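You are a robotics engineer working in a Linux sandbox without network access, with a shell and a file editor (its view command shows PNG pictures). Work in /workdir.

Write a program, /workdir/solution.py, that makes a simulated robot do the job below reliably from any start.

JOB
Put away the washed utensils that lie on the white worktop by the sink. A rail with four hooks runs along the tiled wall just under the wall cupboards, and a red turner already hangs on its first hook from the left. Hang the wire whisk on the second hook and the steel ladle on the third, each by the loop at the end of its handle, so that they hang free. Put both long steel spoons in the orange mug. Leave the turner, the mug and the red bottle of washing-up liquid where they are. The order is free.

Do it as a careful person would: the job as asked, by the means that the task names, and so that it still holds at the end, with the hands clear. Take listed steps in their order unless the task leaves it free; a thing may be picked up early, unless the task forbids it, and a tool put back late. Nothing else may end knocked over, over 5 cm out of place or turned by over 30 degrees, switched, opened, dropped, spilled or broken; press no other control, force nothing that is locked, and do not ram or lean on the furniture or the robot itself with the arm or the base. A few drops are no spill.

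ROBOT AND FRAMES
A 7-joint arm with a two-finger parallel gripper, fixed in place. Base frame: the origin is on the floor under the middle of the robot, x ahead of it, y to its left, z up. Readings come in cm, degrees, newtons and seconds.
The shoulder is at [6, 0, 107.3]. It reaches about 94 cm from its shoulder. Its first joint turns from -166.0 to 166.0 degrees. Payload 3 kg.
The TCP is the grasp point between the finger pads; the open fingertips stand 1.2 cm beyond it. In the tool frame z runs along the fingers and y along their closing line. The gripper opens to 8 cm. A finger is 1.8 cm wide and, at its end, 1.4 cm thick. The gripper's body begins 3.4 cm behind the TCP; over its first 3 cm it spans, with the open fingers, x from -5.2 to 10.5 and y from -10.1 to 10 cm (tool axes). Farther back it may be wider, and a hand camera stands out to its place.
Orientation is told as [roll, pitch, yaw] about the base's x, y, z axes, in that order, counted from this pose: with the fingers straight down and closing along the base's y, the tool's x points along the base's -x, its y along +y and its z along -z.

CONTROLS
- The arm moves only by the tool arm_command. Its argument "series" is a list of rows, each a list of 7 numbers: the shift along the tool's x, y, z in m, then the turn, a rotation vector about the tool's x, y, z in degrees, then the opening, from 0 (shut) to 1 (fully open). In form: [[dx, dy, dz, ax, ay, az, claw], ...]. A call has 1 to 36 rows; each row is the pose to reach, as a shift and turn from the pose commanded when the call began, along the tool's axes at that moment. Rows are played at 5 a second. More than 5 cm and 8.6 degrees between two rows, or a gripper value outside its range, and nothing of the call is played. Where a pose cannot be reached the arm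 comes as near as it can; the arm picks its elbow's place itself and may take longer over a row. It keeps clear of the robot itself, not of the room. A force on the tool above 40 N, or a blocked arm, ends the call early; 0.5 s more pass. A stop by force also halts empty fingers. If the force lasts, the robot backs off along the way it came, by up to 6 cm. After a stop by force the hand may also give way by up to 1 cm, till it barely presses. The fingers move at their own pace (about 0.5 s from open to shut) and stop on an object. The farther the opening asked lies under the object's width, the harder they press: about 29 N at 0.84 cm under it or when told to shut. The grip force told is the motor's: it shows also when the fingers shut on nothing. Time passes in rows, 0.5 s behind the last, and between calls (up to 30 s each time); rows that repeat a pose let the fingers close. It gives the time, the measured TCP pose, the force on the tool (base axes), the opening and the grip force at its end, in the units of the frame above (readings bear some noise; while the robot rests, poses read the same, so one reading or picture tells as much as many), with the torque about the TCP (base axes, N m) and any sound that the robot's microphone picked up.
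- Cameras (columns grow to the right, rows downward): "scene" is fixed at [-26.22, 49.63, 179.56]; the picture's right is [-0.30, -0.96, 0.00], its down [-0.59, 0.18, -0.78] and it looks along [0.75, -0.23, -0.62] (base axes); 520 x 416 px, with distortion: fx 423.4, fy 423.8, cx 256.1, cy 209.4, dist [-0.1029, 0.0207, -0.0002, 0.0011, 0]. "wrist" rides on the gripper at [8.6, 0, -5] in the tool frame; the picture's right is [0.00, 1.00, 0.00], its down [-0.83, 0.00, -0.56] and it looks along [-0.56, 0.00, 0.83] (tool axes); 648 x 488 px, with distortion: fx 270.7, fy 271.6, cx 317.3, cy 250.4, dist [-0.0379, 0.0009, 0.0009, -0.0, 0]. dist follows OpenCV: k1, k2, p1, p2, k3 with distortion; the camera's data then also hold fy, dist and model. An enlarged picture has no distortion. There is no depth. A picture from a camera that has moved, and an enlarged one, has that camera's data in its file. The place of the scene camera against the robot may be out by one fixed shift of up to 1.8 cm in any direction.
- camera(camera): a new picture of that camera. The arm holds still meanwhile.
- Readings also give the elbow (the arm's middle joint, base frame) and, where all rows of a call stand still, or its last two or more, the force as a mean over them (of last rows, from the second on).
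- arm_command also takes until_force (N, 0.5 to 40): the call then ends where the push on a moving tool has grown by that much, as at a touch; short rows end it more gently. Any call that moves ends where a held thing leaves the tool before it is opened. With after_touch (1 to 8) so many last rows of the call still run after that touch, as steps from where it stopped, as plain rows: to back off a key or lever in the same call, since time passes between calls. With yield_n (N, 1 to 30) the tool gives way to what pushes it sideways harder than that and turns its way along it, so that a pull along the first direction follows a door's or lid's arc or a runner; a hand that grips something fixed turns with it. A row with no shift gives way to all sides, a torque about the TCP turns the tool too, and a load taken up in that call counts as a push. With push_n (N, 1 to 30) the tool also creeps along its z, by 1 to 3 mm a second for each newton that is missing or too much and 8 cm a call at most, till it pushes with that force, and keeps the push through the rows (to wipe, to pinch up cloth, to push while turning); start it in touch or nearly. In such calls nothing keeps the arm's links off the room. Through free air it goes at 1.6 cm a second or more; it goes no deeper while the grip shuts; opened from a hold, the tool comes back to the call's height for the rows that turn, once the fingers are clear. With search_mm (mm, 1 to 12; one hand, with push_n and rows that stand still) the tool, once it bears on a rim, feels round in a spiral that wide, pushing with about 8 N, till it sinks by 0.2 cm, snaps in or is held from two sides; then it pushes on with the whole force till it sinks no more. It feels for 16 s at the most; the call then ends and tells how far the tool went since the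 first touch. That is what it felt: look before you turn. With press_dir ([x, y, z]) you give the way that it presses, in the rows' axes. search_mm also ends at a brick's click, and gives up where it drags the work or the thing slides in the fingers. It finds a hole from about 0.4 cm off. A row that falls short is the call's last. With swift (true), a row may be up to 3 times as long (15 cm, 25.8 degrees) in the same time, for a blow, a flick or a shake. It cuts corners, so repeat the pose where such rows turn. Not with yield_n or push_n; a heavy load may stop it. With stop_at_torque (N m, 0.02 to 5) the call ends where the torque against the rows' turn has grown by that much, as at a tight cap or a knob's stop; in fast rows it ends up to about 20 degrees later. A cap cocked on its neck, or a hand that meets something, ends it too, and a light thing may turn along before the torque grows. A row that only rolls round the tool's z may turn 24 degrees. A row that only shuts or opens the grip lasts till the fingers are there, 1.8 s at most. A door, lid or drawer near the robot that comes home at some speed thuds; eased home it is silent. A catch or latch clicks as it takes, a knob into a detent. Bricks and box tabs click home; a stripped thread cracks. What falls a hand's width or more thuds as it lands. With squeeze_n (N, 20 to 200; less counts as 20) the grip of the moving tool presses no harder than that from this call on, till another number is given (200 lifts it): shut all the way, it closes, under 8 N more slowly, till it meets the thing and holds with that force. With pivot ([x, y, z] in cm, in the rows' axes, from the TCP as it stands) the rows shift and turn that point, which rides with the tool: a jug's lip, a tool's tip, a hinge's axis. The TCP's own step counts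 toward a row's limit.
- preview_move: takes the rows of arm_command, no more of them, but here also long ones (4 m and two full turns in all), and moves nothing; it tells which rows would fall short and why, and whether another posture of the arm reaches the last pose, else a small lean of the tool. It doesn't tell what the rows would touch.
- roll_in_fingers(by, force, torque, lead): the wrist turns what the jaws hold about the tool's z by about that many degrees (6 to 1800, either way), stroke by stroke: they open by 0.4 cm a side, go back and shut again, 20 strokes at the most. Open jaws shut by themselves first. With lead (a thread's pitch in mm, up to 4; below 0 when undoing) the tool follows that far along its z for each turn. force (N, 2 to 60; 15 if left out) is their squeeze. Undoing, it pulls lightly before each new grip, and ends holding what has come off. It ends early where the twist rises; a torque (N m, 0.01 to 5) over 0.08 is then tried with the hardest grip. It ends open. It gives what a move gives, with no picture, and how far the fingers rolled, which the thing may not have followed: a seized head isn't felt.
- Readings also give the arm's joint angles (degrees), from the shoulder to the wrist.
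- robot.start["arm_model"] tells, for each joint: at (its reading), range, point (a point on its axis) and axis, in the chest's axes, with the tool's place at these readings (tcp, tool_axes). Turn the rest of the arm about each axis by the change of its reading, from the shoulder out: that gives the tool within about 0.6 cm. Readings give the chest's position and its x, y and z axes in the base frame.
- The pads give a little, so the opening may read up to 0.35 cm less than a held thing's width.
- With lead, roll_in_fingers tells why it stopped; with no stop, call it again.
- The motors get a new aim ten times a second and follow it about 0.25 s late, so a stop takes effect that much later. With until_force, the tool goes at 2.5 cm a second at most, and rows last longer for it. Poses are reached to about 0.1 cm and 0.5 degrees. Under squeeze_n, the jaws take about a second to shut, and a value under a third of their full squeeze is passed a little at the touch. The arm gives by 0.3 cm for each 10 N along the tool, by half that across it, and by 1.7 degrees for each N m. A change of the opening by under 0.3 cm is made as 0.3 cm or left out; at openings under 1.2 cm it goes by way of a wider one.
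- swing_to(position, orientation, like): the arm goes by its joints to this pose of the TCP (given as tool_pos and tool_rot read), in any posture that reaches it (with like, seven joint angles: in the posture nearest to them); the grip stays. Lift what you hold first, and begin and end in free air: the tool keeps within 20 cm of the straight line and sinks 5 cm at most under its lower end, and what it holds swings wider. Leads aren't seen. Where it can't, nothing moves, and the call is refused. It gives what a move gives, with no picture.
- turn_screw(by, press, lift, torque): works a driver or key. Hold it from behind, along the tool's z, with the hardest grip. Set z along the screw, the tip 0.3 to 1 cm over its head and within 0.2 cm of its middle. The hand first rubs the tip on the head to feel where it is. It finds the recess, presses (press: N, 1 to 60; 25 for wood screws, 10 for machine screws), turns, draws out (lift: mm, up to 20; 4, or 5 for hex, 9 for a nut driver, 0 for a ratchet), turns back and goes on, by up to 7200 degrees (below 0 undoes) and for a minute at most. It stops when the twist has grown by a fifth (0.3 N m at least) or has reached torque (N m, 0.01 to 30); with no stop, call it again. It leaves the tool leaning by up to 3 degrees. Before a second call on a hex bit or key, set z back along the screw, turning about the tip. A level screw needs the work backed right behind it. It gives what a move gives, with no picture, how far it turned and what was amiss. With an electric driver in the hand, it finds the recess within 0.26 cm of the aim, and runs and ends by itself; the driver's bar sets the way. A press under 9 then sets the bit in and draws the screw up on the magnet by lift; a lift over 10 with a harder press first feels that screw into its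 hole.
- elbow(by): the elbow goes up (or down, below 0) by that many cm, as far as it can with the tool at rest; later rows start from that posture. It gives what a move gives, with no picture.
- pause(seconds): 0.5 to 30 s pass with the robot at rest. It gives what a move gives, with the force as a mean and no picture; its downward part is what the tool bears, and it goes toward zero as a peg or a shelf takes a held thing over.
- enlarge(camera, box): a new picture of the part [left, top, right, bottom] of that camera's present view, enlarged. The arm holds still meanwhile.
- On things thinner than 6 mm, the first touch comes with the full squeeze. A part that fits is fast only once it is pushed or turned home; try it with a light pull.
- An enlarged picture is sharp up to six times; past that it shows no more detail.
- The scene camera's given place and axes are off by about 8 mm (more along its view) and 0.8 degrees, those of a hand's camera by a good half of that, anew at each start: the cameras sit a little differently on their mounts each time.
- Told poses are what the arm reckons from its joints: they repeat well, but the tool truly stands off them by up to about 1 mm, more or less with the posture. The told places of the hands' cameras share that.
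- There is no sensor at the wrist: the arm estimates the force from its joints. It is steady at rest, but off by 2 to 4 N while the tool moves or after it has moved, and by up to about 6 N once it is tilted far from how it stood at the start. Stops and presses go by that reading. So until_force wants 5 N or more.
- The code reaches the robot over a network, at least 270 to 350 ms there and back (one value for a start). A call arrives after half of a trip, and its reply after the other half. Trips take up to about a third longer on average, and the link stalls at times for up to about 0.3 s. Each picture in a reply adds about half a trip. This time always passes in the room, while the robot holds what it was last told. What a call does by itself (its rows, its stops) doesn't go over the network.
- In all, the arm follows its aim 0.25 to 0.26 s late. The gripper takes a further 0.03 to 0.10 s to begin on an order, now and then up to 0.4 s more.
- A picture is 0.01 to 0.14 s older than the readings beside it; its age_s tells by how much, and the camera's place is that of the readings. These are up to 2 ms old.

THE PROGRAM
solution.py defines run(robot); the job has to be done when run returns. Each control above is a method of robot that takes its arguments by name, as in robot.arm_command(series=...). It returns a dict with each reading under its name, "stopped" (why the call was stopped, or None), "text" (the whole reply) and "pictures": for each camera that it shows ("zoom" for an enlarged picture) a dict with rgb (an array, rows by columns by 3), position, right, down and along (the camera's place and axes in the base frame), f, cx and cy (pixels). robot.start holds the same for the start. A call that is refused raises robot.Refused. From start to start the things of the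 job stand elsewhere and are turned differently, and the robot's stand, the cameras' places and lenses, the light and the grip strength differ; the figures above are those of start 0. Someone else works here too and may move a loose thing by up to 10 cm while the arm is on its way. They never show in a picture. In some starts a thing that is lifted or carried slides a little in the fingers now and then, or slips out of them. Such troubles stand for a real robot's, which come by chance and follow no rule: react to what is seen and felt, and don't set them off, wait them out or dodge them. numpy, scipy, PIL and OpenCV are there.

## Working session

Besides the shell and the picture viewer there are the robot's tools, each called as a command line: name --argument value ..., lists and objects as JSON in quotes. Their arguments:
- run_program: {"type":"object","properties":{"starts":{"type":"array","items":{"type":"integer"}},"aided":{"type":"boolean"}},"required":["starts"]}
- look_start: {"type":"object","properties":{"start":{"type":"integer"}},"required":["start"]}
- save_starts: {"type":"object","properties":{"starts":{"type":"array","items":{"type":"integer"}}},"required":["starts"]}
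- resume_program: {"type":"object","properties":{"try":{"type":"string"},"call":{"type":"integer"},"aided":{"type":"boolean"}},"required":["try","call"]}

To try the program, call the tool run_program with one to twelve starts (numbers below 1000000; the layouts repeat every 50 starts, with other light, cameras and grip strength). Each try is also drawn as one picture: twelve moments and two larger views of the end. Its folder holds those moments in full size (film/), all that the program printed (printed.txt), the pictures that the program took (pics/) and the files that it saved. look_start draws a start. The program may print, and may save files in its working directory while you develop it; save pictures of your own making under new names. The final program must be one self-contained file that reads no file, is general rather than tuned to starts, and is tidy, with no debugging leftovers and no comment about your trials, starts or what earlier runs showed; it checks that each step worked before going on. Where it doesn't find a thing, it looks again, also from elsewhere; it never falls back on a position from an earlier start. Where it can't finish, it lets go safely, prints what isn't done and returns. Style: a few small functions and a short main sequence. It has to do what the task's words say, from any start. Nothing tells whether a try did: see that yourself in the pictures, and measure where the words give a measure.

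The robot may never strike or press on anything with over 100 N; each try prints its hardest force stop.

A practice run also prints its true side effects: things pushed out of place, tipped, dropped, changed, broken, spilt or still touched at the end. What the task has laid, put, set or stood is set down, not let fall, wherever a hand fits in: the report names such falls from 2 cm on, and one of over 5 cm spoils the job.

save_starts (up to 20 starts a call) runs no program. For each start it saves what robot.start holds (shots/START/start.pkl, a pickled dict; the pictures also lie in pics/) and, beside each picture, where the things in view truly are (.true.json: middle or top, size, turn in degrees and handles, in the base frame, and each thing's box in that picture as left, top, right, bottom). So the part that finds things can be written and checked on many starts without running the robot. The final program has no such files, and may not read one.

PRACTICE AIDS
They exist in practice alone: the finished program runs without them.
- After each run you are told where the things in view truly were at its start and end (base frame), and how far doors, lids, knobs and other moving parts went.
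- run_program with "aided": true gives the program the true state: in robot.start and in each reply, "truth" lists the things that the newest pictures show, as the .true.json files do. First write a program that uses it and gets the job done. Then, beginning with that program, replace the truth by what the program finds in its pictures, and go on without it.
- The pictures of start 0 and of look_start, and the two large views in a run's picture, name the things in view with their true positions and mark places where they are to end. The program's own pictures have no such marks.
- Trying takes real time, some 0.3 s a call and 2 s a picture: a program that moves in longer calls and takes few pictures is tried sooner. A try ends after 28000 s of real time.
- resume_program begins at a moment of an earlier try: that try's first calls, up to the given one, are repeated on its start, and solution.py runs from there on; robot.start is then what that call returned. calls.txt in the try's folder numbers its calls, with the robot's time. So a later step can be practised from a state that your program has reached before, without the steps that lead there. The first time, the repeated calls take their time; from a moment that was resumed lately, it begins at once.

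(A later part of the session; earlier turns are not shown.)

```bash
cd /workdir; cat src/g_survey.py src/h_pick.py
```

```text
# ---------------------------------------------------------------- taking stock

KINDS = {"mug": MUG, "ladle": LADLE, "first spoon": SPOON, "second spoon": SPOON, "whisk": WHISK}
SURVEYS = [[(-22, -16, -12, 3), (-38, -24, -12, 3), (-38, -48, -12, 3), (-44, -68, -8, 3)],       # spots, and how far aside to look from
           [(-16, -12, -20, -8), (-18, -32, -16, 8), (-42, -18, 0, -8), (-42, -42, 0, 10), (-42, -62, -14, 12)]]


def get_bearings(arm):
    """Find the kitchen, turning the hand on the spot until one pose of it matches far better than any other."""
    views, guesses = [], []
    for swivel in (0, -70, -70, 210):
        if swivel:
            arm.swing(arm.joints, np.clip(arm.joints + swivel * np.eye(7)[6], LOWEST, HIGHEST))
        views.append(arm.look())
        calibrate(arm, views)
        guesses += find_kitchen(views[-1])
        scores = len(views) * match(views, KITCHEN_OUTLINE, np.array(guesses), 1.1, 0, 2)
        kitchen = guesses[scores.argmax()]
        rivals = [score for guess, score in zip(guesses, scores) if np.linalg.norm(guess - kitchen) > 8]
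        note("kitchen", scores.max(), max([0.3, *rivals]), as_six(kitchen))
        if scores.max() > max([0.3, *rivals]) + 0.2:
            break
    if scores.max() < 0.5:
        raise Failed("the worktop is not in view")
    arm.base = np.linalg.inv(kitchen)


def look_down(arm, spot, height, aside=0 * X):
    """Go where the camera looks down at a spot on the worktop, from as nearly above it as the arm can."""
    spot = np.r_[spot[:2], WORKTOP]
    home = unit(np.r_[(carry(arm.base, SHOULDER) - spot)[:2], 0])
    arm.face(spot, [spot + aside + back * home + (height - back / 4) * Z for back in range(0, 40, 5)])


def survey(arm, stowed, stations):
    """Look over the whole worktop, and give the poses of what lies there."""
    views = []
    for station in stations:
        look_down(arm, station, 42, (*station[2:], 0))
        views.append(arm.look())
    calibrate(arm, views)
    arm.base = np.linalg.inv(refine_kitchen(views, np.eye(4))) @ arm.base
    places, due = {}, [name for name in KINDS if name not in stowed]
    for least, names in ((0.25, ["mug"]), (0.6, due), (0.4, due), (0.55, [name for name in stowed if KINDS[name] is SPOON])):
        for name in [name for name in names if name not in places]:  # the clearest first, lest one be taken for another
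            kind = KINDS[name]
            place, score = spot([view.in_colour() for view in views] if kind is MUG else views, kind)
            note("spot", name, score, place[:2, 3], heading(place[:3, 0]))
            if score > least:
                places[name], arm.clutter[name] = place, carry_balls(place, kind.balls)
                for view in views:
                    view.hide(arm.clutter[name])
    return places


# ---------------------------------------------------------------- picking up and laying down

FINGERTIPS = np.array(list(itertools.product((-0.9, 0.9), (-1, 1), [1.2])))
LADLE_RIDGE = [(0, -0.1, 1.53), (0, 0, 1.73), (30, 1, 2.11), (54, 1.97, 2.47), (84, 3.34, 2.77),     # as the ladle rolls, how far aside
               (115, 4.99, 3.32), (150, 7.05, 3.43), (180, 8.73, 3.01)]                              # and up its handle's edge is


def grip(along, slant, roll=0.0, height=0.0, swivel=0.0):
    """The tool's pose on a handle, so far from its end, with the camera on the end's side."""
    return pose((-along, 0, height)) @ turn(Z, swivel) @ turn(X, 180 + roll) @ turn(Y, slant)


def grips(kind, place):
    """Ways to take a thing that lies in this pose, with their costs.  The ladle must be held where it balances."""
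    if kind is WHISK:
        roll = roll_of(place)
        return [(abs(along - 9) + abs(lean - roll - 5) / 5 - slant / 10, grip(along, slant, lean - roll))
                for along in (8, 9) for slant in (18, 26) for lean in range(-15, 16, 6)]
    if kind is LADLE:
        return [(cost + abs(swivel) / 5, grip(along, slant, 0, 0.87, swivel))
                for cost, (along, slant) in enumerate(((17.5, -3), (16.8, 0), (17.5, -9))) for swivel in (-8, 0, 8)]
    return [(abs(along - 5) / 3 + abs(swivel) / 10 - slant / 10, grip(along, slant - 1.2, 0, 0, swivel))
            for along in (2, 3, 4, 5, 6) for slant in (-3, -9) for swivel in (-15, 0, 15)]


def on_top(tool, kind):
    """The pose, raised till the fingertips just clear the worktop; for a flat spoon they press on it lightly."""
    lowest = carry(tool, FINGERTIPS * (1, kind.opening / 2 + 1.3, 1))[:, 2].min()
    return pose(max(0, WORKTOP + (-0.13 if kind is SPOON else 0.08) - lowest) * Z) @ tool


def overlooking(tool, place):
    """A pose above a grip from which the camera sees the handle up to its end."""
    return back(tool, 12) @ pose(max(0, between(tool, place)[0, 3] - 6) * X)


def plan_grip(arm, name, place):
    """The handiest grip on a thing, as a pose on the thing, and the posture from which to come down to it."""
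    kind = KINDS[name]
    place = level(place) @ LADLE.rests[0] if kind is LADLE else place
    costs, tools = zip(*[(cost, on_top(place @ hold, kind)) for cost, hold in grips(kind, place)])
    with arm.allowing(name):
        order = arm.ranked(tools, costs, kind.opening)
        ways = [[overlooking(tools[k], place), back(tools[k], 4), tools[k], pose(13 * Z) @ tools[k]] for k in order]
        number, joints = arm.plan(ways, kind.opening)
    return between(place, tools[order[number]]), joints


def can_grip(arm, name, place):
    with contextlib.suppress(Failed):
        return bool(plan_grip(arm, name, place))


def align_end(view, place, guess):
    """A spoon's pose, slid along the handle to where its end shows, or to where that was guessed if it is out of view."""
    along, slides = unit(place[:3, 0] * (1, 1, 0)), np.linspace(-4, 4, 321)
    poses = np.array([pose(along * (slide + along @ (guess - place)[:3, 3])) @ place for slide in slides])
    return poses[np.argmax(match([view], SPOON.outline[SPOON.outline[:, 0] == 0], poses, 1.1) - 0.1 * np.abs(slides))]


def look_closely(arm, name, place, again=False):
    """Where a thing lies now, as seen from here, after a guess.  Looking again, from nearer, only tells how far aside."""
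    kind = KINDS[name]
    spread, rests = ((0, 0.4, 0, 0, 0, 0.4), kind.rests[:1]) if again else (1, kind.rests)
    view = arm.look(carry(place, kind.outline[:, :3]), 0.8 if again else 2)
    if arm.holding:
        view.hide(carry_balls(arm.tool @ arm.held, KINDS[arm.holding].balls))
    view = view.in_colour() if kind is MUG else view
    found, _ = likeliest(settle(view, kind, level(place) @ rest, spread) for rest in rests)
    score = match([view], kind.outline, found[None], 1.1, slack=2)[0] / max(view.shows(carry(found, kind.outline[:, :3])), 0.25)
    note("close", name, score, as_six(between(place, found)), roll_of(found), view.index)
    if score < 0.5:
        raise Failed(f"the {name} is no longer where it was seen")
    if kind is SPOON:
        found = align_end(view, found, place)
        note("end", between(place, found)[0, 3], view.shows(carry(found, [1.5 * X])))
    arm.clutter[name] = carry_balls(found, kind.balls)
    return found @ turn(X, roll_of(place)) if kind is WHISK else found


def find_loop(arm, place):
    """The whisk's pose with its loop in the x-z plane, from a look at the loop from each side."""
    views = []
    for side in (-1, 1):
        look_down(arm, place[:3, 3], 20, carry(place, (-3, side * 11, 0)) * (1, 1, 0) - place[:3, 3] * (1, 1, 0))
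        place = look_closely(arm, "whisk", place)
        views.append(arm.look(carry(place, [(0.5, 0, 0), (-3, 0, 0)]), 1.5))
    place = fit(views, WHISK_LOOP, place, (0.2, 0.15, 0.15, 20, 0.5, 1), 2, tries=2)[0]
    place, score = likeliest(fit(views, WHISK_LOOP, place @ turn(X, roll), (0.1, 0.05, 0.05, 10, 0.3, 0.5), 1.5, tries=1) for roll in range(0, 180, 36))
    note("loop", score, place[:3, 3], roll_of(place), view_ids(views))
    if score < 0.3:
        raise Failed("the whisk's loop can't be made out")
    return place @ turn(X, 180 * (place[2, 2] < 0))


def check_grip(arm, name):
    if abs(arm.width - KINDS[name].width) > 0.4:
        raise Failed(f"the {name} is not between the fingers")


def end_shift(view, held):
    """How far along its handle the held whisk has slid, and how clearly the domed end of that shows."""
    slides = np.linspace(-3, 3, 301)
    scores = match([view], WHISK_END, np.array([held @ pose(slide * X) for slide in slides]), 1.2, 1, 3)
    best = np.argmax(scores - 0.05 * np.abs(slides))
    return slides[best], scores[best]


def see_held(arm):
    """Bring the held thing's pose up to date."""
    name, held, kind = arm.holding, arm.held, KINDS[arm.holding]
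    check_grip(arm, name)
    view = arm.look(carry(arm.tool @ held, [*kind.shown[:, :3], *[X] * (kind is WHISK)]), 1).in_hand()
    facing = held @ turn(X, np.degrees(np.arctan(held[1, 2] / held[1, 1])))
    pinch = facing @ pose(np.linalg.inv(facing)[:3, 3])
    found, score = fit([view], moved(between(pinch, facing), kind.shown), pinch, kind.play, 1.2, flipped=1, toll=0.01)
    held = found @ between(pinch, held)
    note("held", name, score, as_six(between(pinch, found)), arm.width, view.index)
    if kind is WHISK:
        shift, score = end_shift(view, found @ between(pinch, facing))
        held = held @ pose(shift * X)
        note("bar", shift, score)
    if score > 0.3:
        take_hold(arm, name, held)
    elif not view.dark:
        raise Failed(f"the {name} has shifted in the fingers")


def take_hold(arm, name, held):
    balls = KINDS[name].balls
    arm.holding, arm.held, arm.load = name, held, carry_balls(held, balls[balls[:, 0] < -5])


def right_ladle(arm, place):
    """Roll the ladle back towards lying on its handle: the shut fingertips press on the upper edge of that and draw it aside.

    From far over it is only rolled to its last stop but one, for it easily goes too far."""
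    side, roll = np.sign(roll_of(place)), abs(roll_of(place))
    stages = [(side * aside, WORKTOP + height) for angle, aside, height in LADLE_RIDGE if 30 * (roll > 45) <= angle < roll + 1][::-1]
    path = np.array([stages[0] + np.array((0, 8)), stages[0] + np.array((0, 1)), *stages])
    ridge = level(place @ pose((-9, side * 0.69, 0.97))) @ pose((path[0, 0] - 0.3 * side) * Y)
    ways = [[ridge @ pose((0, -aside, height)) @ grip(0, -4, swivel=swivel) @ pose(-1.2 * Z) for aside, height in path]
            for swivel in (0, -15, 15, -30, 30)]
    with arm.allowing("ladle"):
        number, joints = arm.plan(ways, 0, 12)
    arm.travel(joints)
    arm.move(openings=(0, 0))
    arm.approach(ways[number][1])
    arm.move(*ways[number][2:], step=0.12, until_force=16)
    note("righted", roll_of(place), arm.reading["ft_force"], arm.reading["stopped"], (arm.tool - ways[number][-1])[:3, 3])
    arm.move(pose(Z) @ arm.aim, step=0.2)
    arm.move(back(arm.aim, 11), openings=[8])
    return level(place) @ pose(0.6 * (path[0, 0] - path[-1, 0]) * Y) @ LADLE.rests[0]


def come_over(arm, name, place):
    """Bring the hand over a thing; gives where that lies now, and the grip as a pose on it."""
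    for _ in range(4):
        hold, joints = plan_grip(arm, name, place)
        arm.travel(joints)
        place = look_closely(arm, name, place)
        if name != "ladle" or abs(roll_of(place)) < 15:
            return place, hold
        place = right_ladle(arm, place)
    raise Failed("the ladle will not lie on its handle")


def close_on(arm, name, place):
    """Shut the fingers on a thing that lies on the worktop; gives its pose in the tool's frame."""
    kind = KINDS[name]
    place, hold = come_over(arm, name, place)
    arm.opening = kind.opening
    arm.approach(back(on_top(place @ hold, kind), 4))
    place = look_closely(arm, name, place, again=True)
    tool = on_top(place @ hold, kind)
    arm.move(*[back(tool, distance) for distance in (4, 0.6, 0.4, 0.3, 0.2, 0.1, 0)], step=0.7, until_force=10)
    note("down", as_six(between(tool, arm.tool)), arm.reading["ft_force"], arm.reading["stopped"])
    if np.linalg.norm(between(tool, arm.tool)[:3, 3]) > 0.5:
        raise Failed(f"the fingers met something on their way to the {name}")
    with contextlib.suppress(Failed):                  # fingers that rub on the worktop can jolt the arm to a stop
        arm.move(openings=[0])
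    arm.move(openings=(0, 0))
    note("grip", arm.width, arm.reading["grip_force"])
    check_grip(arm, name)
    held = between(arm.tool, place)
    held = turn(Z, -heading(held[:3, 0])) @ held
    held[1, 3] = 0
    return held


def pick(arm, name, place):
    """Lift a thing off the worktop."""
    if name == "whisk":
        place = find_loop(arm, place)
    take_hold(arm, name, close_on(arm, name, place))
    del arm.clutter[name]
    arm.move(pose(2 * Z) @ arm.aim, step=0.7)
    arm.move(pose(11 * Z) @ arm.aim, step=2)
    see_held(arm)


def lay_down(arm):
    """Lay the held thing on a free part of the worktop; the whisk with its loop as upright as the hand can turn it."""
    name, kind = arm.holding, KINDS[arm.holding]
    options = [(np.hypot(x + 35, y + 26) / 10 + abs(yaw) / 90 + abs(roll) / 6,
                pose((x, y, 0)) @ turn(Z, yaw) @ pose(13 * X) @ kind.rests[0] @ turn(X, roll))
               for x in range(-45, -24, 5) for y in range(-56, -13, 6) for yaw in (0, 90, -90, 180)
               for roll in (range(-90, 90, 6) if kind is WHISK else [0])]
    costs, places = zip(*[(cost, place) for cost, place in options if on_worktop(carry(place, kind.balls[:, :3]), 4)])
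    tools = [on_top(arm.tool_for(place), kind) for place in places]
    costs = costs + 8 * np.exp(-arm.gap(placed(np.array(places), kind.balls), FURNITURE[2:]) / 3)
    order = [k for k in arm.ranked(tools, costs, kind.opening) if tools[k][2, 2] < -0.5]
    number, joints = arm.plan([[pose(13 * Z) @ tools[k], tools[k]] for k in order], kind.opening, 11)
    note("lay down", name, as_six(places[order[number]]))
    arm.travel(joints)
    arm.move(tools[order[number]], step=0.4, until_force=12)
    arm.clutter[name] = carry_balls(places[order[number]], kind.balls)
    arm.release([kind.opening] * 3, 11)


def free_hand(arm):
    """Lay down what the hand may hold, or else draw it clear of things."""
    arm.move(openings=[arm.opening] * 2)
    if arm.holding and arm.width > 0.12:
        lay_down(arm)
    elif arm.opening < 7.5:
        arm.holding, arm.load = None, NO_BALLS
        rooms = arm.hand_room(np.array([back(arm.aim, distance) for distance in range(9)]))
        arm.release([min(8, arm.width + 1.2)] * 2, np.minimum(rooms, 3).argmax() if arm.aim[2, 3] > OVER_THINGS else 9)
```

```bash
cd /workdir; cat src/i_hang.py src/j_mug.py src/k_job.py
```

```text
# ---------------------------------------------------------------- hanging

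SEAT = 142.3                                           # the height of a hook's wire at its lowest
HOOKS = {"whisk": 0, "ladle": -10, "nothing": -20}
HOOK_WIRE = np.array([(-1.4, 0, 1.9), (-1.4, 0, 0.6), (-1.2, 0, 0.2), (-0.75, 0, 0), (0.75, 0, 0), (1.2, 0, 0.2), (1.4, 0, 0.6), (1.4, 0, 4)])
HOOK_OUTLINE = rod(*np.c_[HOOK_WIRE, np.full(8, 0.19)], spacing=0.1)
LEAD_IN = np.array([pose((-21, -8 - 1.6 * k, -2 - 2 * k)) for k in range(7)])        # the way up to a hook, backwards
HOOK_BALLS = {f"hook for {name}": np.c_[HOOK_WIRE + (0, y, SEAT), np.full(8, 0.3)] for name, y in HOOKS.items()}


def attitude(twist, rise, roll, swing=0):
    """A thing turned from lying with its end towards the wall.  At a roll of 90 the hand is on its right."""
    return turn(Z, twist) @ turn(Y, -rise) @ turn(X, roll) @ turn(Y, -swing)


def hanging(name, side):
    """The pose in which a thing hangs on its hook, with its upper side to the right (1) or to the left (-1)."""
    return attitude(0, 90, side * 90, 10) @ pose(-0.55 * X) if name == "ladle" else pose(-0.2 * Z) @ attitude(0, 90, side * 90)


def find_hook(arm, name):
    """The pose of a thing's hook, from a look at it from each side, and from farther off too if it is not plain."""
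    hook, views = pose((0, HOOKS[name], SEAT)), []
    for ahead, below, least in ((14, 3, 0.45), (26, 8, 0.35)):
        for side in (1, -1):
            arm.face(hook[:3, 3] + Z, [carry(hook, (-ahead - more, side * 13, -below)) for more in (0, 3, 7, 12)])
            views.append(arm.look(carry(hook, HOOK_WIRE), 2))
        found, score = fit(views, HOOK_OUTLINE, hook, (0.5, 0.5, 0.2, 0, 0, 0), 1.5, flipped=1)
        note("hook", name, score, found[:3, 3], view_ids(views))
        if score > least:
            return found
    raise Failed(f"the hook for the {name} can't be made out")


def plan_hanging(arm, hook, way_in, entries, exits):
    """The best attitudes in which to hang the held thing and to let go of it, and the posture to come from.

    way_in gives the thing's poses for an entry attitude; entries and exits are lists of costs and attitudes."""
    tool = lambda T: arm.tool_for(hook @ T)
    with arm.allowing(f"hook for {arm.holding}"):
        ins = arm.ranked([tool(way_in(turned)[-3]) for _, turned in entries], np.array([cost for cost, _ in entries]))
        outs = arm.ranked([tool(pose(-0.4 * X) @ turned) for _, turned in exits], np.array([cost for cost, _ in exits]))
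        pairs = [(entries[ins[i]][1], exits[outs[j]][1]) for i, j in sorted(np.ndindex(min(len(ins), 30), min(len(outs), 30)), key=sum)]
        pairs = [(entry, leaving) for entry, leaving in pairs if entry[:3, 2] @ leaving[:3, 2] > 0]
        ways = ([LEAD_IN[0] @ way_in(entry)[0], *way_in(entry), pose(-0.4 * X) @ leaving] for entry, leaving in pairs)
        number, joints = arm.plan(([*map(tool, way)] for way in ways), 8, 6)
    note("plan", number, [np.round(as_six(T)[3:]) for T in pairs[number]], joints)
    return *pairs[number], joints


def come_to_hook(arm, hook, way_in, entries, exits):
    """Bring the held thing before its hook; gives its attitudes for hanging.

    It is turned low over the worktop, for what falls into the sink is lost, and again if it tips in the fingers meanwhile."""
    for _ in range(3):
        held = arm.held
        entry, leaving, joints = plan_hanging(arm, hook, way_in, entries, exits)
        near = arm.tool_for(hook @ way_in(entry)[0])
        count, joints = arm.go_along(joints, LEAD_IN @ near)
        note("lead", count)
        arm.travel(joints)
        see_held(arm)
        if np.linalg.norm(as_six(between(held, arm.held))[3:]) < 7:
            break
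    arm.move(*(LEAD_IN @ near)[:count][::-1], near)
    return entry, leaving


def whisk_way(entry):
    """The loop's way: to under the hook's tip, round it in front, over it and down."""
    outwards = -unit(entry[:3, 0] * (1, 1, 0))
    return [pose(HOOK_WIRE[0] + out * outwards + up * Z) @ entry
            for out, up in ((4, -4), (0, -4), (2, -3.5), (2, 0.7), (0, 0.7), (0, 0.4), (0, -0.9))]


def thread_whisk(arm, hook):
    """Bring the whisk's loop over the hook's tip and try it with a tug; gives the tool's way to swing it down."""
    entries = [((rise / 15) ** 2 + (roll / 15) ** 2 + abs(twist - 30) / 60, attitude(twist, rise, -90 - roll))
               for twist in (15, 30, 45, 60) for rise in (5, 10, 15, 20, 24) for roll in range(-10, 31, 5)]
    exits = [((90 - rise) / 6 + (twist / 30) ** 2 + (swing / 15) ** 2, attitude(twist, rise, -90, swing))
             for twist in (20, 30, 40) for rise in range(35, 76, 5) for swing in (-10, 0, 10, 20)]
    entry, leaving = come_to_hook(arm, hook, whisk_way, entries, exits)
    tool = lambda T: arm.tool_for(hook @ T)
    near, under, *around, over, _, threaded = whisk_way(entry)
    views = []
    for way in ([under], around, [over]):
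        arm.move(*map(tool, way), step=1.5)
        views.append(arm.look(carry(hook, HOOK_WIRE[:5]), 0.8))
        views[-1].hide(carry_balls(arm.tool @ arm.held, ball_row((-1.3, 0, 0, 0.6), (-8, 0, 0, 0.6), 12)))
    seen, score = fit(views, HOOK_OUTLINE[HOOK_OUTLINE[:, 0] < 0.5], hook, (0.2, 0.2, 0.1, 0, 0, 0), 1.5, flipped=1)
    note("hook again", score, seen[:3, 3] - hook[:3, 3], view_ids(views))
    hook = seen if score > 0.35 else hook
    sight = unit(((hook @ over) - tool(over) @ arm.lens)[:3, 3] * (1, 1, 0))      # along it the loop's place is least sure
    for aside in (-0.1, -0.4, 0.2, -0.7, 0.5, -1, 0.8, -1.3):
        see_held(arm)
        shift = pose(aside * sight)
        arm.move(tool(shift @ over))
        arm.move(tool(shift @ threaded), step=0.15, until_force=10)
        note("lowered", aside, (arm.tool @ arm.held)[:3, 3] - hook[:3, 3], arm.reading["ft_force"], arm.reading["stopped"])
        if not arm.reading["stopped"] and (arm.tool @ arm.held - hook @ threaded)[2, 3] < 0.3:
            arm.move(tool(shift @ threaded @ pose(-1.3 * X)), step=0.1, until_force=10)
            note("tug", (arm.tool @ arm.held)[:3, 3] - hook[:3, 3], arm.reading["ft_force"], arm.reading["stopped"])
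            if arm.reading["stopped"]:
                break
        arm.move(pose(1.8 * Z) @ arm.aim, step=0.5)
    else:
        arm.move(*map(tool, (over, *around[::-1], near)), step=1.5)
        raise Failed("the whisk's loop would not go over its hook")
    hook = pose(0.8 * aside * sight) @ hook
    swing = [entry @ nudge(as_six(between(entry, leaving)) * share) for share in np.linspace(0, 1, 9)]
    bend = [(-1.4, 0, 1)] + [(-0.75 - 0.65 * np.cos(angle), 0, 0.65 - 0.65 * np.sin(angle)) for angle in np.radians(np.linspace(10, 75, 8))]
    return [tool(pose(point) @ turned) for point, turned in zip(bend, swing)]


def ladle_way(entry, aside=0.0, lean=0.5):
    """From the front to above the hook, sideways till the handle leans on the wire, and down along it."""
    def leaning(x, z, press):
        place = pose((x + aside, 0, z)) @ entry @ pose(-0.75 * X)
        return pose((carry(np.linalg.inv(place), (-1, 0, 0.7))[2] - 0.56 - press) / entry[1, 2] * Y) @ place
    high = 3.1 + 2 * entry[2, 0]
    return [leaning(*step) for step in ((-5, high, -1.8), (-0.4, high, -1.8), (-0.4, high, lean), (0.2, 2.2, lean), (0, -2.2, lean))]


def thread_ladle(arm, hook):
    """Lower the ladle's bent end over the hook till the hook bears it; gives the tool's way to swing it down."""
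    entries = [((90 - rise) / 10 + (twist / 10) ** 2 + ((swing - 10) / 20) ** 2, attitude(side * twist, rise, side * 90, swing))
               for side in (1, -1) for twist in (0, -6, -12) for rise in range(45, 81, 5) for swing in (0, 10, 20, 30)]
    exits = [((90 - rise) / 10 + (twist / 20) ** 2 + ((swing - 10) / 10) ** 2, attitude(side * twist, rise, side * 90, swing))
             for side in (1, -1) for twist in (0, -10, -20, -30) for rise in range(40, 81, 5) for swing in (5, 10, 15, 20)]
    entry, leaving = come_to_hook(arm, hook, ladle_way, entries, exits)
    tool = lambda T: arm.tool_for(hook @ T)
    for aside, lean in ((0, 0.5), (-0.3, 1.2), (0.3, 1.2)):
        see_held(arm)
        front, *over, low = ladle_way(entry, aside, lean)
        arm.move(*map(tool, (front, *over)), step=0.7)
        arm.move(tool(low), step=0.15, until_force=10)
        arch = carry(np.linalg.inv(hook) @ arm.tool @ arm.held, 0.75 * X)
        note("lowered", aside, arch, arm.reading["ft_force"], arm.reading["stopped"], "expected", 0.19 + 1.02 * entry[0, 0])
        if arm.reading["stopped"] and arch[2] < 1.3 + entry[0, 0]:
            break
        arm.move(*map(tool, (*over[::-1], front)), step=0.7)
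    else:
        raise Failed("the ladle would not catch on its hook")
    with contextlib.suppress(Failed):
        see_held(arm)
    arch = carry(np.linalg.inv(hook) @ arm.tool @ arm.held, 0.75 * X) + 0.2 * Z
    return [tool(pose(arch) @ T @ pose(-0.75 * X)) for T in [entry, *glide(entry, leaving, 1, 3)]]


def hang(arm, hook):
    """Hang the held thing on its hook and take the hand away."""
    name = arm.holding
    way = (thread_whisk if name == "whisk" else thread_ladle)(arm, hook)
    with contextlib.suppress(Failed):                  # on the hook as it is, it may as well swing down by itself
        arm.move(*way, step=0.5, swivel=4)
    note("swung", arm.reading["ft_force"], arm.reading["stopped"])
    arm.clutter[name] = carry_balls(hook @ hanging(name, -np.sign((arm.tool @ arm.held)[1, 2])), KINDS[name].balls)
    arm.release([*np.arange(arm.width + 0.3, 8, 0.35), 8], 6)


def see_hanging(arm, name):
    """Whether a thing hangs on its hook, by a look from the left or else from the right."""
    kind, hook = KINDS[name], pose((0, HOOKS[name], SEAT))
    places = np.array([hook @ hanging(name, side) for side in (1, -1)])
    for aside in (10, -10):
        arm.face(carry(hook, -12 * Z), [carry(hook, (-ahead, aside, -12)) for ahead in (30, 35, 40)])
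        view = arm.look(placed(places, kind.balls)[..., :3].reshape(-1, 3), 5)
        score = max(fit([view], kind.outline, place, (0.3, 0.5, 0.5, 0, 2, 2), flipped=1)[1] for place in places)
        note("hangs", name, score, view.index)
        if score > 0.45:
            return True
    return False


# ---------------------------------------------------------------- sliding a spoon clear and standing it in the mug

BOWL = 18.35                                           # from the end of a spoon's handle to the middle of its bowl
MUG_DEPTH = 8.7
STICKING_OUT = SPOON.outline[SPOON.outline[:, 0] > -14]


def free_slides(arm, name, place):
    """The three best shifts that take a spoon past nothing to where it can be gripped."""
    shifts = np.array([length * turn(Z, direction)[:3, 0] for length in (3, 6, 9, 12, 16) for direction in range(0, 360, 20)])
    with arm.allowing(name):
        order = arm.ranked([pose(shift) @ place @ grip(5, 0) for shift in shifts], np.linalg.norm(shifts, axis=1) / 15, SPOON.opening)
        gaps = [arm.gap(placed(np.array([pose(share * shift) @ place for share in np.linspace(0, 1, 12)]), SPOON.balls), FURNITURE[2:]) for shift in shifts]
    good = (shifts[k] for k in order if gaps[k].min() > min(gaps[k][0] - 0.1, 1)
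            and on_worktop(carry(place, [-2 * X, -BOWL * X]) + shifts[k], 1.5) and can_grip(arm, name, pose(shifts[k]) @ place))
    return list(itertools.islice(good, 3))


def slide_clear(arm, name, place):
    """Press the shut fingertips on a spoon that can't be gripped where it lies, and slide it to where it can."""
    costs, presses = zip(*[(abs(along - 12) / 12 + abs(slant) / 40 + abs(np.sin(np.radians(2 * yaw))) / 3,
                            pose((-along, 0, -0.22)) @ turn(Z, yaw) @ turn(X, 180) @ turn(Y, slant) @ pose((0.9 * np.sign(slant), 0, -1.2)))
                           for along in (3, 6, 9, 12, 14, BOWL) for yaw in range(0, 360, 15) for slant in (-20, 0, 20)])
    shifts = free_slides(arm, name, place)
    with arm.allowing(name):
        options = [(shift, presses[k]) for shift in shifts for k in arm.ranked(place @ presses, np.array(costs), 0)[:60]]
        number, joints = arm.plan([[back(place @ press, 12), place @ press, pose(shift) @ place @ press] for shift, press in options], 0, 12)
    shift, press = options[number]
    note("slide", name, shift, as_six(press), number)
    arm.travel(joints)
    tool = look_closely(arm, name, place) @ press
    arm.move(openings=(0, 0))
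    arm.approach(back(tool, 1.5))
    arm.move(tool, step=0.3, until_force=16)
    if not arm.reading["stopped"]:
        arm.move(pose(shift) @ tool, step=0.25, until_force=14)
    note("slid", arm.reading["ft_force"], arm.reading["stopped"])
    place = pose((arm.tool - tool)[:3, 3] * (1, 1, 0)) @ tool @ np.linalg.inv(press)
    arm.clutter[name] = carry_balls(place, SPOON.balls)
    arm.move(back(arm.aim, 12), openings=[8])
    return place


def mug_way(mug, held, direction, lean, roll):
    """The tool's way with a spoon: where the camera sees the mug, over its rim, inside it and at its floor."""
    above, inside, bottom = [pose(mug[:3, 3]) @ turn(Z, direction) @ pose((-aside * lean / 24, 0, height)) @ attitude(0, 90 - lean, roll)
                             @ pose(BOWL * X) @ np.linalg.inv(held) for aside, height in ((0.3, 4.5), (0.5, -2), (0.8, 2.4 - MUG_DEPTH))]
    looking = pose(mug[:3, 3]) @ turn(Z, heading(above[:3, 2])) @ pose((-13, 0, 16)) @ attitude(0, 35, 180)
    return [looking, above, inside, bottom]


def plan_standing(arm, mug, towards):
    """The best attitude in which to put a spoon into the mug, to lean about the way wished, and the posture to begin in."""
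    options = list(itertools.product(range(0, 360, 15), (6, 15, 24, 30), (0, -30, 30, -60, 60, -90, 90, -135, 135, 180)))
    ways = [mug_way(mug, arm.held, *option) for option in options]
    outwards = unit(mug[:3, 3] - carry(arm.base, SHOULDER))
    costs = np.array([abs(lean - 24) / 10 + abs(roll) / 60 - way[1][:3, 2] @ outwards for (_, lean, roll), way in zip(options, ways)])
    costs += [(((direction - heading(towards) + 180) % 360 - 180) / 50) ** 2 for direction, _, _ in options]
    costs += gap_to_boxes(placed(np.array([leaning_in(mug, option[0], 36) for option in options]), SPOON.balls), FURNITURE[2:]) < 0.5
    costs += [np.clip(FRONT + 8 - carry(way[0] @ arm.held, -12 * X)[0], 0, 10) / 4 for way in ways]        # it is not to be held over the floor
    order = arm.emptied().ranked([way[3] for way in ways], costs, 3)
    order = [k for k in order if arm.gap(placed(np.array([ways[k][0], *glide(*ways[k][:2], 4, 15)]), arm.load)).min() > 0.5]
    number, joints = arm.emptied().plan([ways[k] for k in order], 3, 6)
    note("mug plan", options[order[number]], number, joints)
    return options[order[number]], joints


def leaning_in(mug, direction, lean):
    """The pose of a spoon that stands in the mug and leans on its rim."""
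    return pose(mug[:3, 3]) @ turn(Z, direction) @ pose(3.4 * X) @ attitude(0, 90 - lean, 0) @ pose((20.9 - MUG_DEPTH / np.cos(np.radians(lean))) * X)


def stand_in_mug(arm, mug, towards):
    """Lower the held spoon into the mug and take the hand away; gives the poses of the mug and the spoon."""
    name = arm.holding
    option, joints = plan_standing(arm, mug, towards)
    arm.travel(joints)
    see_held(arm)
    mug = look_closely(arm, "mug", mug)
    looking, above, inside, bottom = mug_way(mug, arm.held, *option)
    arm.move(above)
    for aside in (0, 0.8, -0.8):
        shift = pose(aside * turn(Z, option[0])[:3, 1])
        arm.move(shift @ inside, shift @ bottom, step=0.4, until_force=10)
        note("lowered", aside, (arm.tool - bottom)[2, 3], arm.reading["ft_force"], arm.reading["stopped"], arm.width)
        if (arm.tool - bottom)[2, 3] < 2.5:
            break
        arm.move(pose(2 * Z) @ arm.aim, step=0.7)
    else:
        arm.move(above, looking, step=1.5)
        raise Failed(f"the {name} would not go into the mug")
    check_grip(arm, name)
    place = leaning_in(mug, option[0], 36)
    arm.clutter[name] = carry_balls(place, SPOON.balls)
    arm.release((1.4, 2, 3, 3, 3), 6)
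    return mug, place


def see_standing(arm, mug):
    """The pose of a spoon that stands in the mug, if one is seen there from above or else from a side."""
    poses = np.array([leaning_in(mug, direction, lean) for direction in range(0, 360, 2) for lean in (28, 32, 36, 40)])
    for aside in (0, 10):
        look_down(arm, mug[:3, 3], 38, aside * Y)
        view = arm.look(mug[:3, 3] + 4 * Z, 10)
        guess = poses[match([view], STICKING_OUT, poses, 1.5, 1, 6).argmax()]
        place, score = fit([view], STICKING_OUT, guess, (0.3, 0.4, 0.3, 0, 2, 2), flipped=1, toll=0.01)
        note("stands", score, heading(place[:3, 0]), as_six(between(guess, place)), view.index)
        if score > 0.5:
            return place
    return None


# ---------------------------------------------------------------- the job

JOB = ["whisk", "ladle", "first spoon", "second spoon"]
ROUNDS = 12


def put_on_hook(arm, name, places, stowed):
    plan_grip(arm, name, places[name])
    hook = find_hook(arm, name)
    pick(arm, name, places.pop(name))
    stowed[name] = hook
    hang(arm, hook)
    if not see_hanging(arm, name):
        raise Failed(f"the {name} is not on its hook")


def put_in_mug(arm, name, places, stowed):
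    """The spoon is to lean beside the other if that stands in the mug already, and else out of the way to it."""
    if "mug" not in places:
        raise Failed("the mug was not seen")
    if not can_grip(arm, name, places[name]):
        places[name] = slide_clear(arm, name, places[name])
    pick(arm, name, places.pop(name))
    other = JOB[2] if name == JOB[3] else JOB[3]
    towards = stowed[other][:3, 0] if other in stowed else (places["mug"] - places.get(other, arm.base))[:3, 3]
    places["mug"], stowed[name] = stand_in_mug(arm, places["mug"], towards)
    place = see_standing(arm, places["mug"])
    if place is None:
        raise Failed(f"the {name} is not in the mug")
    stowed[name], arm.clutter[name] = place, carry_balls(place, SPOON.balls)


def take_stock(arm, stowed, stations):
    """Gives the poses of what lies on the worktop.  What lies there, or is not seen in its place, is no longer stowed."""
    for name in [name for name in stowed if name in HOOKS and not see_hanging(arm, name)]:
        del stowed[name]
    places = survey(arm, stowed, stations)
    spoons = [name for name in stowed if name not in HOOKS]
    standing = any(name not in places for name in spoons) and "mug" in places and see_standing(arm, places["mug"]) is not None
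    for name in spoons:
        if name in places or not standing:
            del stowed[name]
    return places


def work_through(arm, places, stowed, tries):
    """Put away what lies about.  What has failed often comes last, and what is hemmed in comes after what is not."""
    while names := [name for name in JOB if name in places]:
        name = min(names, key=lambda name: (tries[name] // 3, not can_grip(arm, name, places[name])))
        tries[name] += 1
        (put_on_hook if name in HOOKS else put_in_mug)(arm, name, places, stowed)


def run(robot):
    arm, stowed, tries = Arm(robot), {}, collections.Counter()
    for rounds_left in reversed(range(ROUNDS)):
        try:
            if not arm.clutter:
                get_bearings(arm)
                arm.clutter.update(HOOK_BALLS)
            free_hand(arm)
            places = take_stock(arm, stowed, SURVEYS[(ROUNDS - 1 - rounds_left) % 2])
            if len(stowed) == len(JOB) or not rounds_left:
                break
            work_through(arm, places, stowed, tries)
        except (Failed, robot.Refused) as trouble:
            note("FAILED", trouble)
            print("Trouble:", trouble)
    left = [name for name in JOB if name not in stowed]
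    print("Not put away: " + ", ".join(left) if left else "All is put away.")
```

```bash
cd /workdir; cat dev/dry.py dev/dbg.py dev/ed.py sum.sh dev/py
```

```text
"""Kinematic dry run with true perception: python dry.py first last [shake] [mix]"""
from env import *
import env, os
G=env.__dict__
B=L('bases.pkl')
def truth_pose(base,t):
    n=t['name']; c=carry(base,t['centre']); yaw=t['yaw']+heading(base[:3,0])
    if n=='long spoon': yaw+=-90 if SPOON_SIGN else 90
    return c,yaw
def scene(s):
    import t_find
    arm=fake_arm(L(f'/workdir/shots/{s}/start.pkl')); base=B[s]; P={}; ts=things0(s); K=true_kitchen(ts)
    if K is not None: base=np.linalg.inv(K)
    for t in ts:
        if t['name'] in t_find.KINDS:
            n=t['name'] if 'spoon' not in t['name'] else 'first spoon' if 'first spoon' not in P else 'second spoon'
            P[n]=level(t_find.truth_pose(base,t))@KINDS[n].rests[0]
        if t['name']=='mug': P['mug']=base@pose((*t['centre'][:2],100.3))@turn(Z,t['yaw'])@pose((-1.95,0,0))
    return base,P
if not os.path.exists('scenes.pkl'): pickle.dump([scene(s) for s in range(40)],open('scenes.pkl','wb'))
SC=L('scenes.pkl')
class Refused(Exception): pass
class Fake:
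    Refused=Refused
    def __init__(s,start,base,P):
        s.start=start; s.base=base; s.P=P; s.q=np.array(start['joint angles'],float); s.w=8; s.hold=None; s.worst={}; s.n=0; s.hung={}; s.inmug=[]; s.log=[]; s.carried={}
    def T(s): return link_poses(np.eye(4),s.q)[0,7]
    def read(s,stopped=None):
        T=s.T(); s.n+=1
        return dict(tool_pos=T[:3,3],tool_rot=Rotation.from_matrix(T[:3,:3]@FINGERS_DOWN).as_euler('xyz',degrees=True),gripper_width=s.w,stopped=stopped,ft_force=0,grip_force=0,time_s=0,**{'joint angles':s.q.copy()})
    def who(s):
        f=sys._getframe(2); out=[]
        while f:
            if f.f_code.co_name not in("approach","move","swing",'travel','<genexpr>','arm_command','release','face','look_down'): out.append(f.f_code.co_name)
            f=f.f_back
        return out[0]
    def audit(s,qs):
        a=s.arm.emptied(); a.base=s.base; w=s.who()
        skip=[s.hold and s.hold[0],s.busy]+[n for n in HOOK_BALLS if w in('thread_whisk','thread_ladle','hang','come_to_hook')]+s.inmug*(w=='stand_in_mug')
        a.clutter={n:carry_balls(T,KINDS[n].balls) for n,T in s.P.items() if n not in skip}|{n:b for n,b in HOOK_BALLS.items() if n not in skip}
        a.opening=s.w; a.refused=[]
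        if s.hold and w!='stand_in_mug': b=KINDS[s.hold[0]].balls; a.load=carry_balls(s.hold[1],b[b[:,0]<-5])
        r=a.room(np.array(qs)).min(); s.worst[w]=min(s.worst.get(w,9),r)
        if r<-1 and VERBOSE: print_('AUDIT',w,r,link_poses(s.base,np.array(qs))[[0,-1],7,:3,3],{n:round(float(gap_to_balls(placed(link_poses(s.base,np.array(qs))[:,7],np.vstack([HAND_BALLS,finger_balls(s.w)])),b).min()),1) for n,b in a.clutter.items() if 'hook' not in n},{n:round(float(gap_to_balls(placed(link_poses(s.base,np.array(qs))[:,7],np.vstack([HAND_BALLS,finger_balls(s.w)])),b).min()),1) for n,b in s.arm.clutter.items() if 'hook' not in n})
    def swing_to(s,position,orientation,like):
        q=np.array(like); s.audit(np.linspace(s.q,q,8)); s.q=q; s.track()
        if s.hold: s.carried.setdefault(s.hold[0],[]).append(carry(s.P[s.hold[0]],(-18 if s.hold[0]=='ladle' else -12,0,0)))
        return s.read()
    def track(s):
        if s.hold: s.P[s.hold[0]]=s.base@s.T()@s.hold[1]
    def arm_command(s,series,until_force=None,push_n=None):
        T0=s.arm.told; w=s.who(); qs=[s.q]; stop=None; before=s.base@s.T()
        for r in series:
            goal=T0@nudge(np.array(r[:6])*(100,100,100,1,1,1))
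            q,ok=solve_joints(np.eye(4),goal,s.q,30)
            if not ok[0]: s.log.append('short in '+w); break
            if w=='thread_ladle' and until_force and carry(s.base@goal@s.hold[1],.75*X)[2]<SEAT+.25: stop='touch'; break
            if w=='thread_whisk' and until_force and abs(r[0])>.002 and abs(series[-1][0])>.01 and len(series)>12 and np.hypot(series[-1][0],series[-1][2])>.0125: stop='touch'; break
            s.q=q[0]; qs.append(s.q); s.track()
        s.audit(qs); op=series[-1][6]*8
        if w=="slide_clear" and until_force==14 and abs(series[-1][2])<abs(series[-1][0])+abs(series[-1][1]): s.P[s.busy]=pose((s.base@s.T()-before)[:3,3])@s.P[s.busy]
        if op==0 and w=='close_on': s.hold=(s.busy,between(s.base@s.T(),s.P[s.busy]))
        if s.hold and op>KINDS[s.hold[0]].width:
            n=s.hold[0]; s.hold=None; s.busy=n
            if w=='hang': s.hung[n]=1; s.P[n]=pose((0,HOOKS[n],SEAT))@hanging(n,-np.sign(s.P[n][1,2]))
            if w=='stand_in_mug': s.inmug.append(n); s.P[n]=leaning_in(s.P['mug'],heading(s.P[n][:3,0]),36)
        s.w=max(op,KINDS[s.hold[0]].width if s.hold else 0)
        s.audit([s.q])
        return s.read(stop)
R=[None]; print_=print
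class V:
    index=0
    def hide(s,b): pass
Arm.look=lambda s,*a: V()
_init=Arm.__init__
def init(s,robot): _init(s,robot); robot.arm=s; robot.busy=None
Arm.__init__=init
def bearings(arm): arm.base=R[0].base
def survey_(arm,stowed,stations):
    r=R[0]; r.busy=None
    for st in stations: look_down(arm,st,42,(*st[2:],0))
    out={n:T for n,T in r.P.items() if n not in r.hung and n not in r.inmug}
    for n,T in out.items(): arm.clutter[n]=carry_balls(T,KINDS[n].balls)
    return out
def closely(arm,name,place,again=False):
    r=R[0]; T=r.P[name]
    if name!='mug': r.busy=name

    seen=carry(np.linalg.inv(arm.tool@arm.lens),carry(T,KINDS[name].outline[:,:3])); u=seen[:,:2]/seen[:,2:]
    share=((np.abs(u[:,0])<1.15)&(u[:,1]>-.9)&(u[:,1]<.8)).mean()
    if name=="ladle" and not again and not (u[np.argmax(KINDS[name].outline[:,0]),1]>-.84): r.log.append('ladle end out of view %.2f'%u[np.argmax(KINDS[name].outline[:,0]),1])
    if share<.4: r.log.append('%s %.2f in view in %s'%(name,share,sys._getframe(1).f_code.co_name))
    arm.clutter[name]=carry_balls(T,KINDS[name].balls); return T
def fit_(views,outline,start,*a,**k):
    w=sys._getframe(1).f_code.co_name; r=R[0]
    if w=='find_loop': return r.P['whisk'],1
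    if w=='<genexpr>':
        f=sys._getframe(2)
        if f.f_code.co_name=='likeliest': return r.P['whisk'],1
        return start,float(f.f_locals['name'] in r.hung)
    if w=='see_standing': return (r.P[r.inmug[-1]],1) if r.inmug else (start,0)
    return start,1
def note_(*a):
    if a[0] in('FAILED','slide','lay down','refused','lead'): R[0].log.append(' '.join(str(x) for x in a[:2 if a[0]!='lead' else 9]))
    if VERBOSE: print(*a)
G.update(get_bearings=bearings,survey=survey_,look_closely=closely,fit=fit_,see_held=lambda arm: see_held_(arm),note=note_,match=lambda v,o,p,*a:np.zeros(len(p)),print=lambda *a:R[0].log.append(a[0]) if a[0].startswith('Not') else None,ROUNDS=5)
PIV=[float(x) for x in os.environ.get('PIV','0,0').split(',')]
def see_held_(arm):
    r=R[0]; w=sys._getframe(2).f_code.co_name
    if arm.holding=='ladle' and (w=='pick' or w=='come_to_hook' and not r.piv):
        r.piv=w!='pick'; T=turn(Y,PIV[r.piv])@r.hold[1]; r.hold=('ladle',T); take_hold(arm,'ladle',T); r.track()
def shaken(P,rng,names):
    for n in names:
        for _ in range(200):
            a=rng.uniform(0,360); T=pose(turn(Z,a)[:3,0]*rng.uniform(5,10))@P[n]; b=carry_balls(T,KINDS[n].balls)
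            if on_worktop(b[:,:3],.5) and gap_to_boxes(b,FURNITURE[2:])>1 and gap_to_balls(b,np.vstack([carry_balls(P[m],KINDS[m].balls) for m in P if m!=n]))>1.5: P[n]=T; break
VERBOSE=os.environ.get('V')
if __name__=='__main__':
    shake=len(sys.argv)>3 and int(sys.argv[3]); mix=len(sys.argv)>4 and int(sys.argv[4])
    for s in range(int(sys.argv[1]),int(sys.argv[2])):
        rng=np.random.default_rng(s+1000*shake+77*mix); t0=time.time(); G['RANDOM']=np.random.default_rng(0)
        b=(s+mix)%40; P=dict(SC[s][1]); miss=[n for n in KINDS if n not in P]
        for n in miss: P[n]=next(SC[k][1][n] for k in range(40) if n in SC[k][1] and gap_to_balls(carry_balls(SC[k][1][n],KINDS[n].balls),np.vstack([carry_balls(P[m],KINDS[m].balls) for m in P]))>2)
        P['whisk']=P['whisk']@turn(X,17 if not shake else rng.uniform(-60,60))
        if shake: shaken(P,rng,[rng.choice(['whisk','ladle']),rng.choice(['first spoon','second spoon','mug'])])
        if VERBOSE: pickle.dump((P,SC[b][0]),open('lastP.pkl','wb'))
        R[0]=r=Fake(L(f'/workdir/shots/{b}/start.pkl'),SC[b][0],P); G['run'](r)
        print(s,miss or '','%ds %d calls'%(time.time()-t0,r.n),list(r.hung)+r.inmug if len(r.hung)+len(r.inmug)<4 else 'OK',{k:round(v,1) for k,v in r.worst.items() if v<0},r.log,flush=True)
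        if os.environ.get('C'): print('    ',' | '.join('%s %d calls ymax %.0f xmin %.0f zmax %.0f end %s'%(n[:6],len(p),np.max(p,0)[1],np.min(p,0)[0],np.max(p,0)[2],p[-1].round()) for n,p in r.carried.items()),flush=True)

import pickle, time
np.set_printoptions(precision=2,suppress=True,linewidth=200)
_N=[0]; TAG=['']
_vinit=View.__init__
def _view_init(self,arm,picture):
    _vinit(self,arm,picture)
    p=dict(picture); p['rgb']=cv2.imencode('.png',np.ascontiguousarray(picture['rgb']))[1]
    r={k:v for k,v in arm.reading.items() if k not in('pictures',)}
    if _N[0]==0:
        s=dict(arm.robot.start); s['pictures']={'wrist':dict(s['pictures']['wrist'])}; pickle.dump(s,open('start.pkl','wb'))
    import sys
    f=sys._getframe(1); names=[]
    while f is not None and len(names)<3:
        if f.f_code.co_name not in('look','<listcomp>','<genexpr>','_w'): names.append(f.f_code.co_name)
        f=f.f_back
    self.index=_N[0]
    pickle.dump(dict(pic=p,reading=r,base=arm.base,mount=arm.mount,tag=TAG[0] or names[0]),open('view%03d.pkl'%_N[0],'wb')); _N[0]+=1
View.__init__=_view_init
_T0=time.time(); _ARM=[None]
_ainit=Arm.__init__
def _arm_init(self,robot): _ainit(self,robot); _ARM[0]=self
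Arm.__init__=_arm_init
def note(*a):
    import sys
    f=lambda x: '%.2f'%x if isinstance(x,(float,np.floating)) else str(x)
    with open('log.txt','a') as o: o.write('[%.0f/%.0f] '%(_ARM[0].reading['time_s'],time.time()-_T0)+' '.join(map(f,a))+'\n')
def view_ids(views): return [v.index for v in views]
_FITS=[]; _fit=fit
def fit(views,outline,start,*a,**k):
    T,sc=_fit(views,outline,start,*a,**k)
    import sys
    pickle.dump(dict(ids=view_ids(views),riding=views[0].riding,outline=outline,start=start,T=T,score=sc,base=_ARM[0].base,mount=_ARM[0].mount,by=sys._getframe(1).f_code.co_name,a=a,k=k),open('fits.pkl','ab'))
    return T,sc
def truth_of(name):
    for t in _ARM[0].reading.get('truth',[]):
        if name.split()[-1] in t['name']: note('   truth',t['name'],carry(_ARM[0].base,t.get('centre',t.get('top'))),t['yaw'],t.get('tilt'))
_arr=Arm.arrived; _LAST={}
def _arrived(self,told,may_stop=False):
    import sys
    r=self.reading; f=sys._getframe(1)
    while f.f_code.co_name in('approach','move','swing','travel','<genexpr>','release','face','look_down','_arrived'): f=f.f_back
    who=f.f_code.co_name
    pickle.dump(dict(who=who,base=self.base,told=told,holding=self.holding,held=self.held,**{k:v for k,v in r.items() if k not in('pictures','text')}),open('calls.pkl','ab'))
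    if r['stopped'] and (not may_stop or 'as much as was asked' not in r['stopped']): note('STOP',who,r['stopped'][:90],r['ft_force'],self.joints)
    ts=[t for t in r.get('truth',[]) if 'centre' in t]
    if self.holding:
        Ti=np.linalg.inv(self.measured()); c=[np.r_[carry(Ti,t['centre']),carry(Ti,t['handles'][0]) if t.get('handles') else []] for t in ts if self.holding.split()[-1] in t['name']]
        if c:
            c=min(c,key=lambda p:np.linalg.norm(p[:3])); l=_LAST.get('held')
            if l is None or len(l)!=len(c) or np.abs(c-l).max()>.28: note('   TRUE in hand',who,c,'' if l is None or len(l)!=len(c) else c-l); _LAST['held']=c
    else: _LAST.pop('held',None)
    for t in ts:
        if any(w in t['name'] for w in('spoon','whisk','ladle')): continue
        l=_LAST.setdefault(t['name'],(np.array(t['centre']),t.get('yaw',0)))
        if .35<np.abs(t['centre']-l[0]).max()<15 and sum(u['name']==t['name'] for u in ts)==1: note('   TRUE moved',who,t['name'],t['centre']-l[0]); _LAST[t['name']]=(np.array(t['centre']),t.get('yaw',0))
    return _arr(self,told,may_stop)
Arm.arrived=_arrived
def sub(f,a,b):
    f='/workdir/src/'+f; s=open(f).read(); assert s.count(a)==1,(f,a,s.count(a)); open(f,'w').write(s.replace(a,b))
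def cut(f,a,b,new):
    f='/workdir/src/'+f; s=open(f).read(); i=s.index(a); j=s.index(b,i) if b else len(s); open(f,'w').write(s[:i]+new+s[j:])
#!/bin/sh
n=${1:-$(ls /workdir/runs | tail -1 | cut -c1-3)}
for d in /workdir/runs/${n}_*; do echo "== $(basename $d) $(tail -1 $d/log.txt | cut -d' ' -f1) $(tail -1 $d/printed.txt | cut -c1-100)"; grep "FAILED\|refused\|lay down\|STOP\|TRUE moved\|TRUE.*\] \[.*\] *\[" $d/log.txt | cut -c1-200; done
#!/bin/sh
cd /workdir/dev; OMP_NUM_THREADS=1 OPENBLAS_NUM_THREADS=1 PYTHONPATH=/workdir/dev:$PYTHONPATH exec python "$@"
```

```bash
cd /workdir; grep -n "" runs/040_start84/calls.txt | sed -n 160,185p | cut -c1-140; cd dev; (V=1 ./py dry.py 7 8 1 3 2>&1 | cut -c1-200 | tail -30)
```

```text
160:160 280.2 s arm_command
161:161 283.2 s arm_command
162:162 285.1 s arm_command
163:163 289.5 s arm_command
164:164 294.1 s arm_command
165:165 295.7 s arm_command
166:166 297.1 s swing_to
167:167 298.4 s swing_to
168:168 299.8 s swing_to
169:169 301.2 s swing_to
170:170 301.5 s enlarge
171:171 304.3 s swing_to
172:172 305.7 s swing_to
173:173 306.0 s enlarge
174:174 307.8 s swing_to
175:175 309.2 s swing_to
176:176 310.6 s swing_to
177:177 311.9 s swing_to
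178:178 313.8 s swing_to
179:179 315.6 s swing_to
180:180 317.4 s swing_to
181:181 318.8 s swing_to
182:182 320.1 s swing_to
183:183 321.6 s swing_to
184:184 323.0 s swing_to
185:185 324.4 s swing_to
grip 2.08 0
plan 1 [array([-79., -63.,  27.]), array([-68., -70.,   2.])] [  60.65  -20.77   22.81  127.96 -117.84   52.69 -126.88]
lead 7
hook again 1 [0. 0. 0.] 
lowered -0.1 [-1.5   0.02  1.  ] 0 None
tug [-1.59 -0.13  0.94] 0 touch
swung 0 None
hangs whisk 1.0 0
hook ladle 1 [  0.  -10.  142.3] 
down [-0.  0. -0.  0. -0. -0.] 0 None
grip 1.14 0
plan 2 [array([ 79., -66.,  44.]), array([ 83., -62.,  48.])] [ 67.99 -17.02  -4.26 133.16 107.9   68.55  78.64]
lead 4
lowered 0 [0.11 0.97 0.29] 0 touch expected 0.5131643091530287
swung 0 None
hangs ladle 1.0 0
down [-0.  0. -0. -0.  0.  0.] 0 None
grip 0.82 0
mug plan (285, 24, 90) 44 [-18.46 -41.62  -8.24 147.22  30.69  74.73  84.1 ]
lowered 0 0.0008573368186119978 0 None 0.82
stands 1 -77.67554543155907 [ -4.46  -9.15   5.09 -65.92   6.73 -41.19] 0
down [-0. -0. -0.  0. -0. -0.] 0 None
grip 0.82 0
mug plan (285, 15, 90) 43 [ -4.94 -45.46 -18.57 149.1   22.75  69.87  92.87]
lowered 0 0.002410193876173139 0 None 0.82
stands 1 -74.99185486107848 [ -4.26  -9.04   4.71 -63.64   6.82 -39.77] 0
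hangs whisk 1.0 0
hangs ladle 1.0 0
stands 1 -74.99185486107848 [ -4.26  -9.04   4.71 -63.64   6.82 -39.77] 0
7  50s 346 calls OK {'free_hand': np.float64(-0.0), 'swing_to': np.float64(-0.0)} ["FAILED the arm can't get there", 'lay down whisk', 'lead 7', 'lead 4']
```

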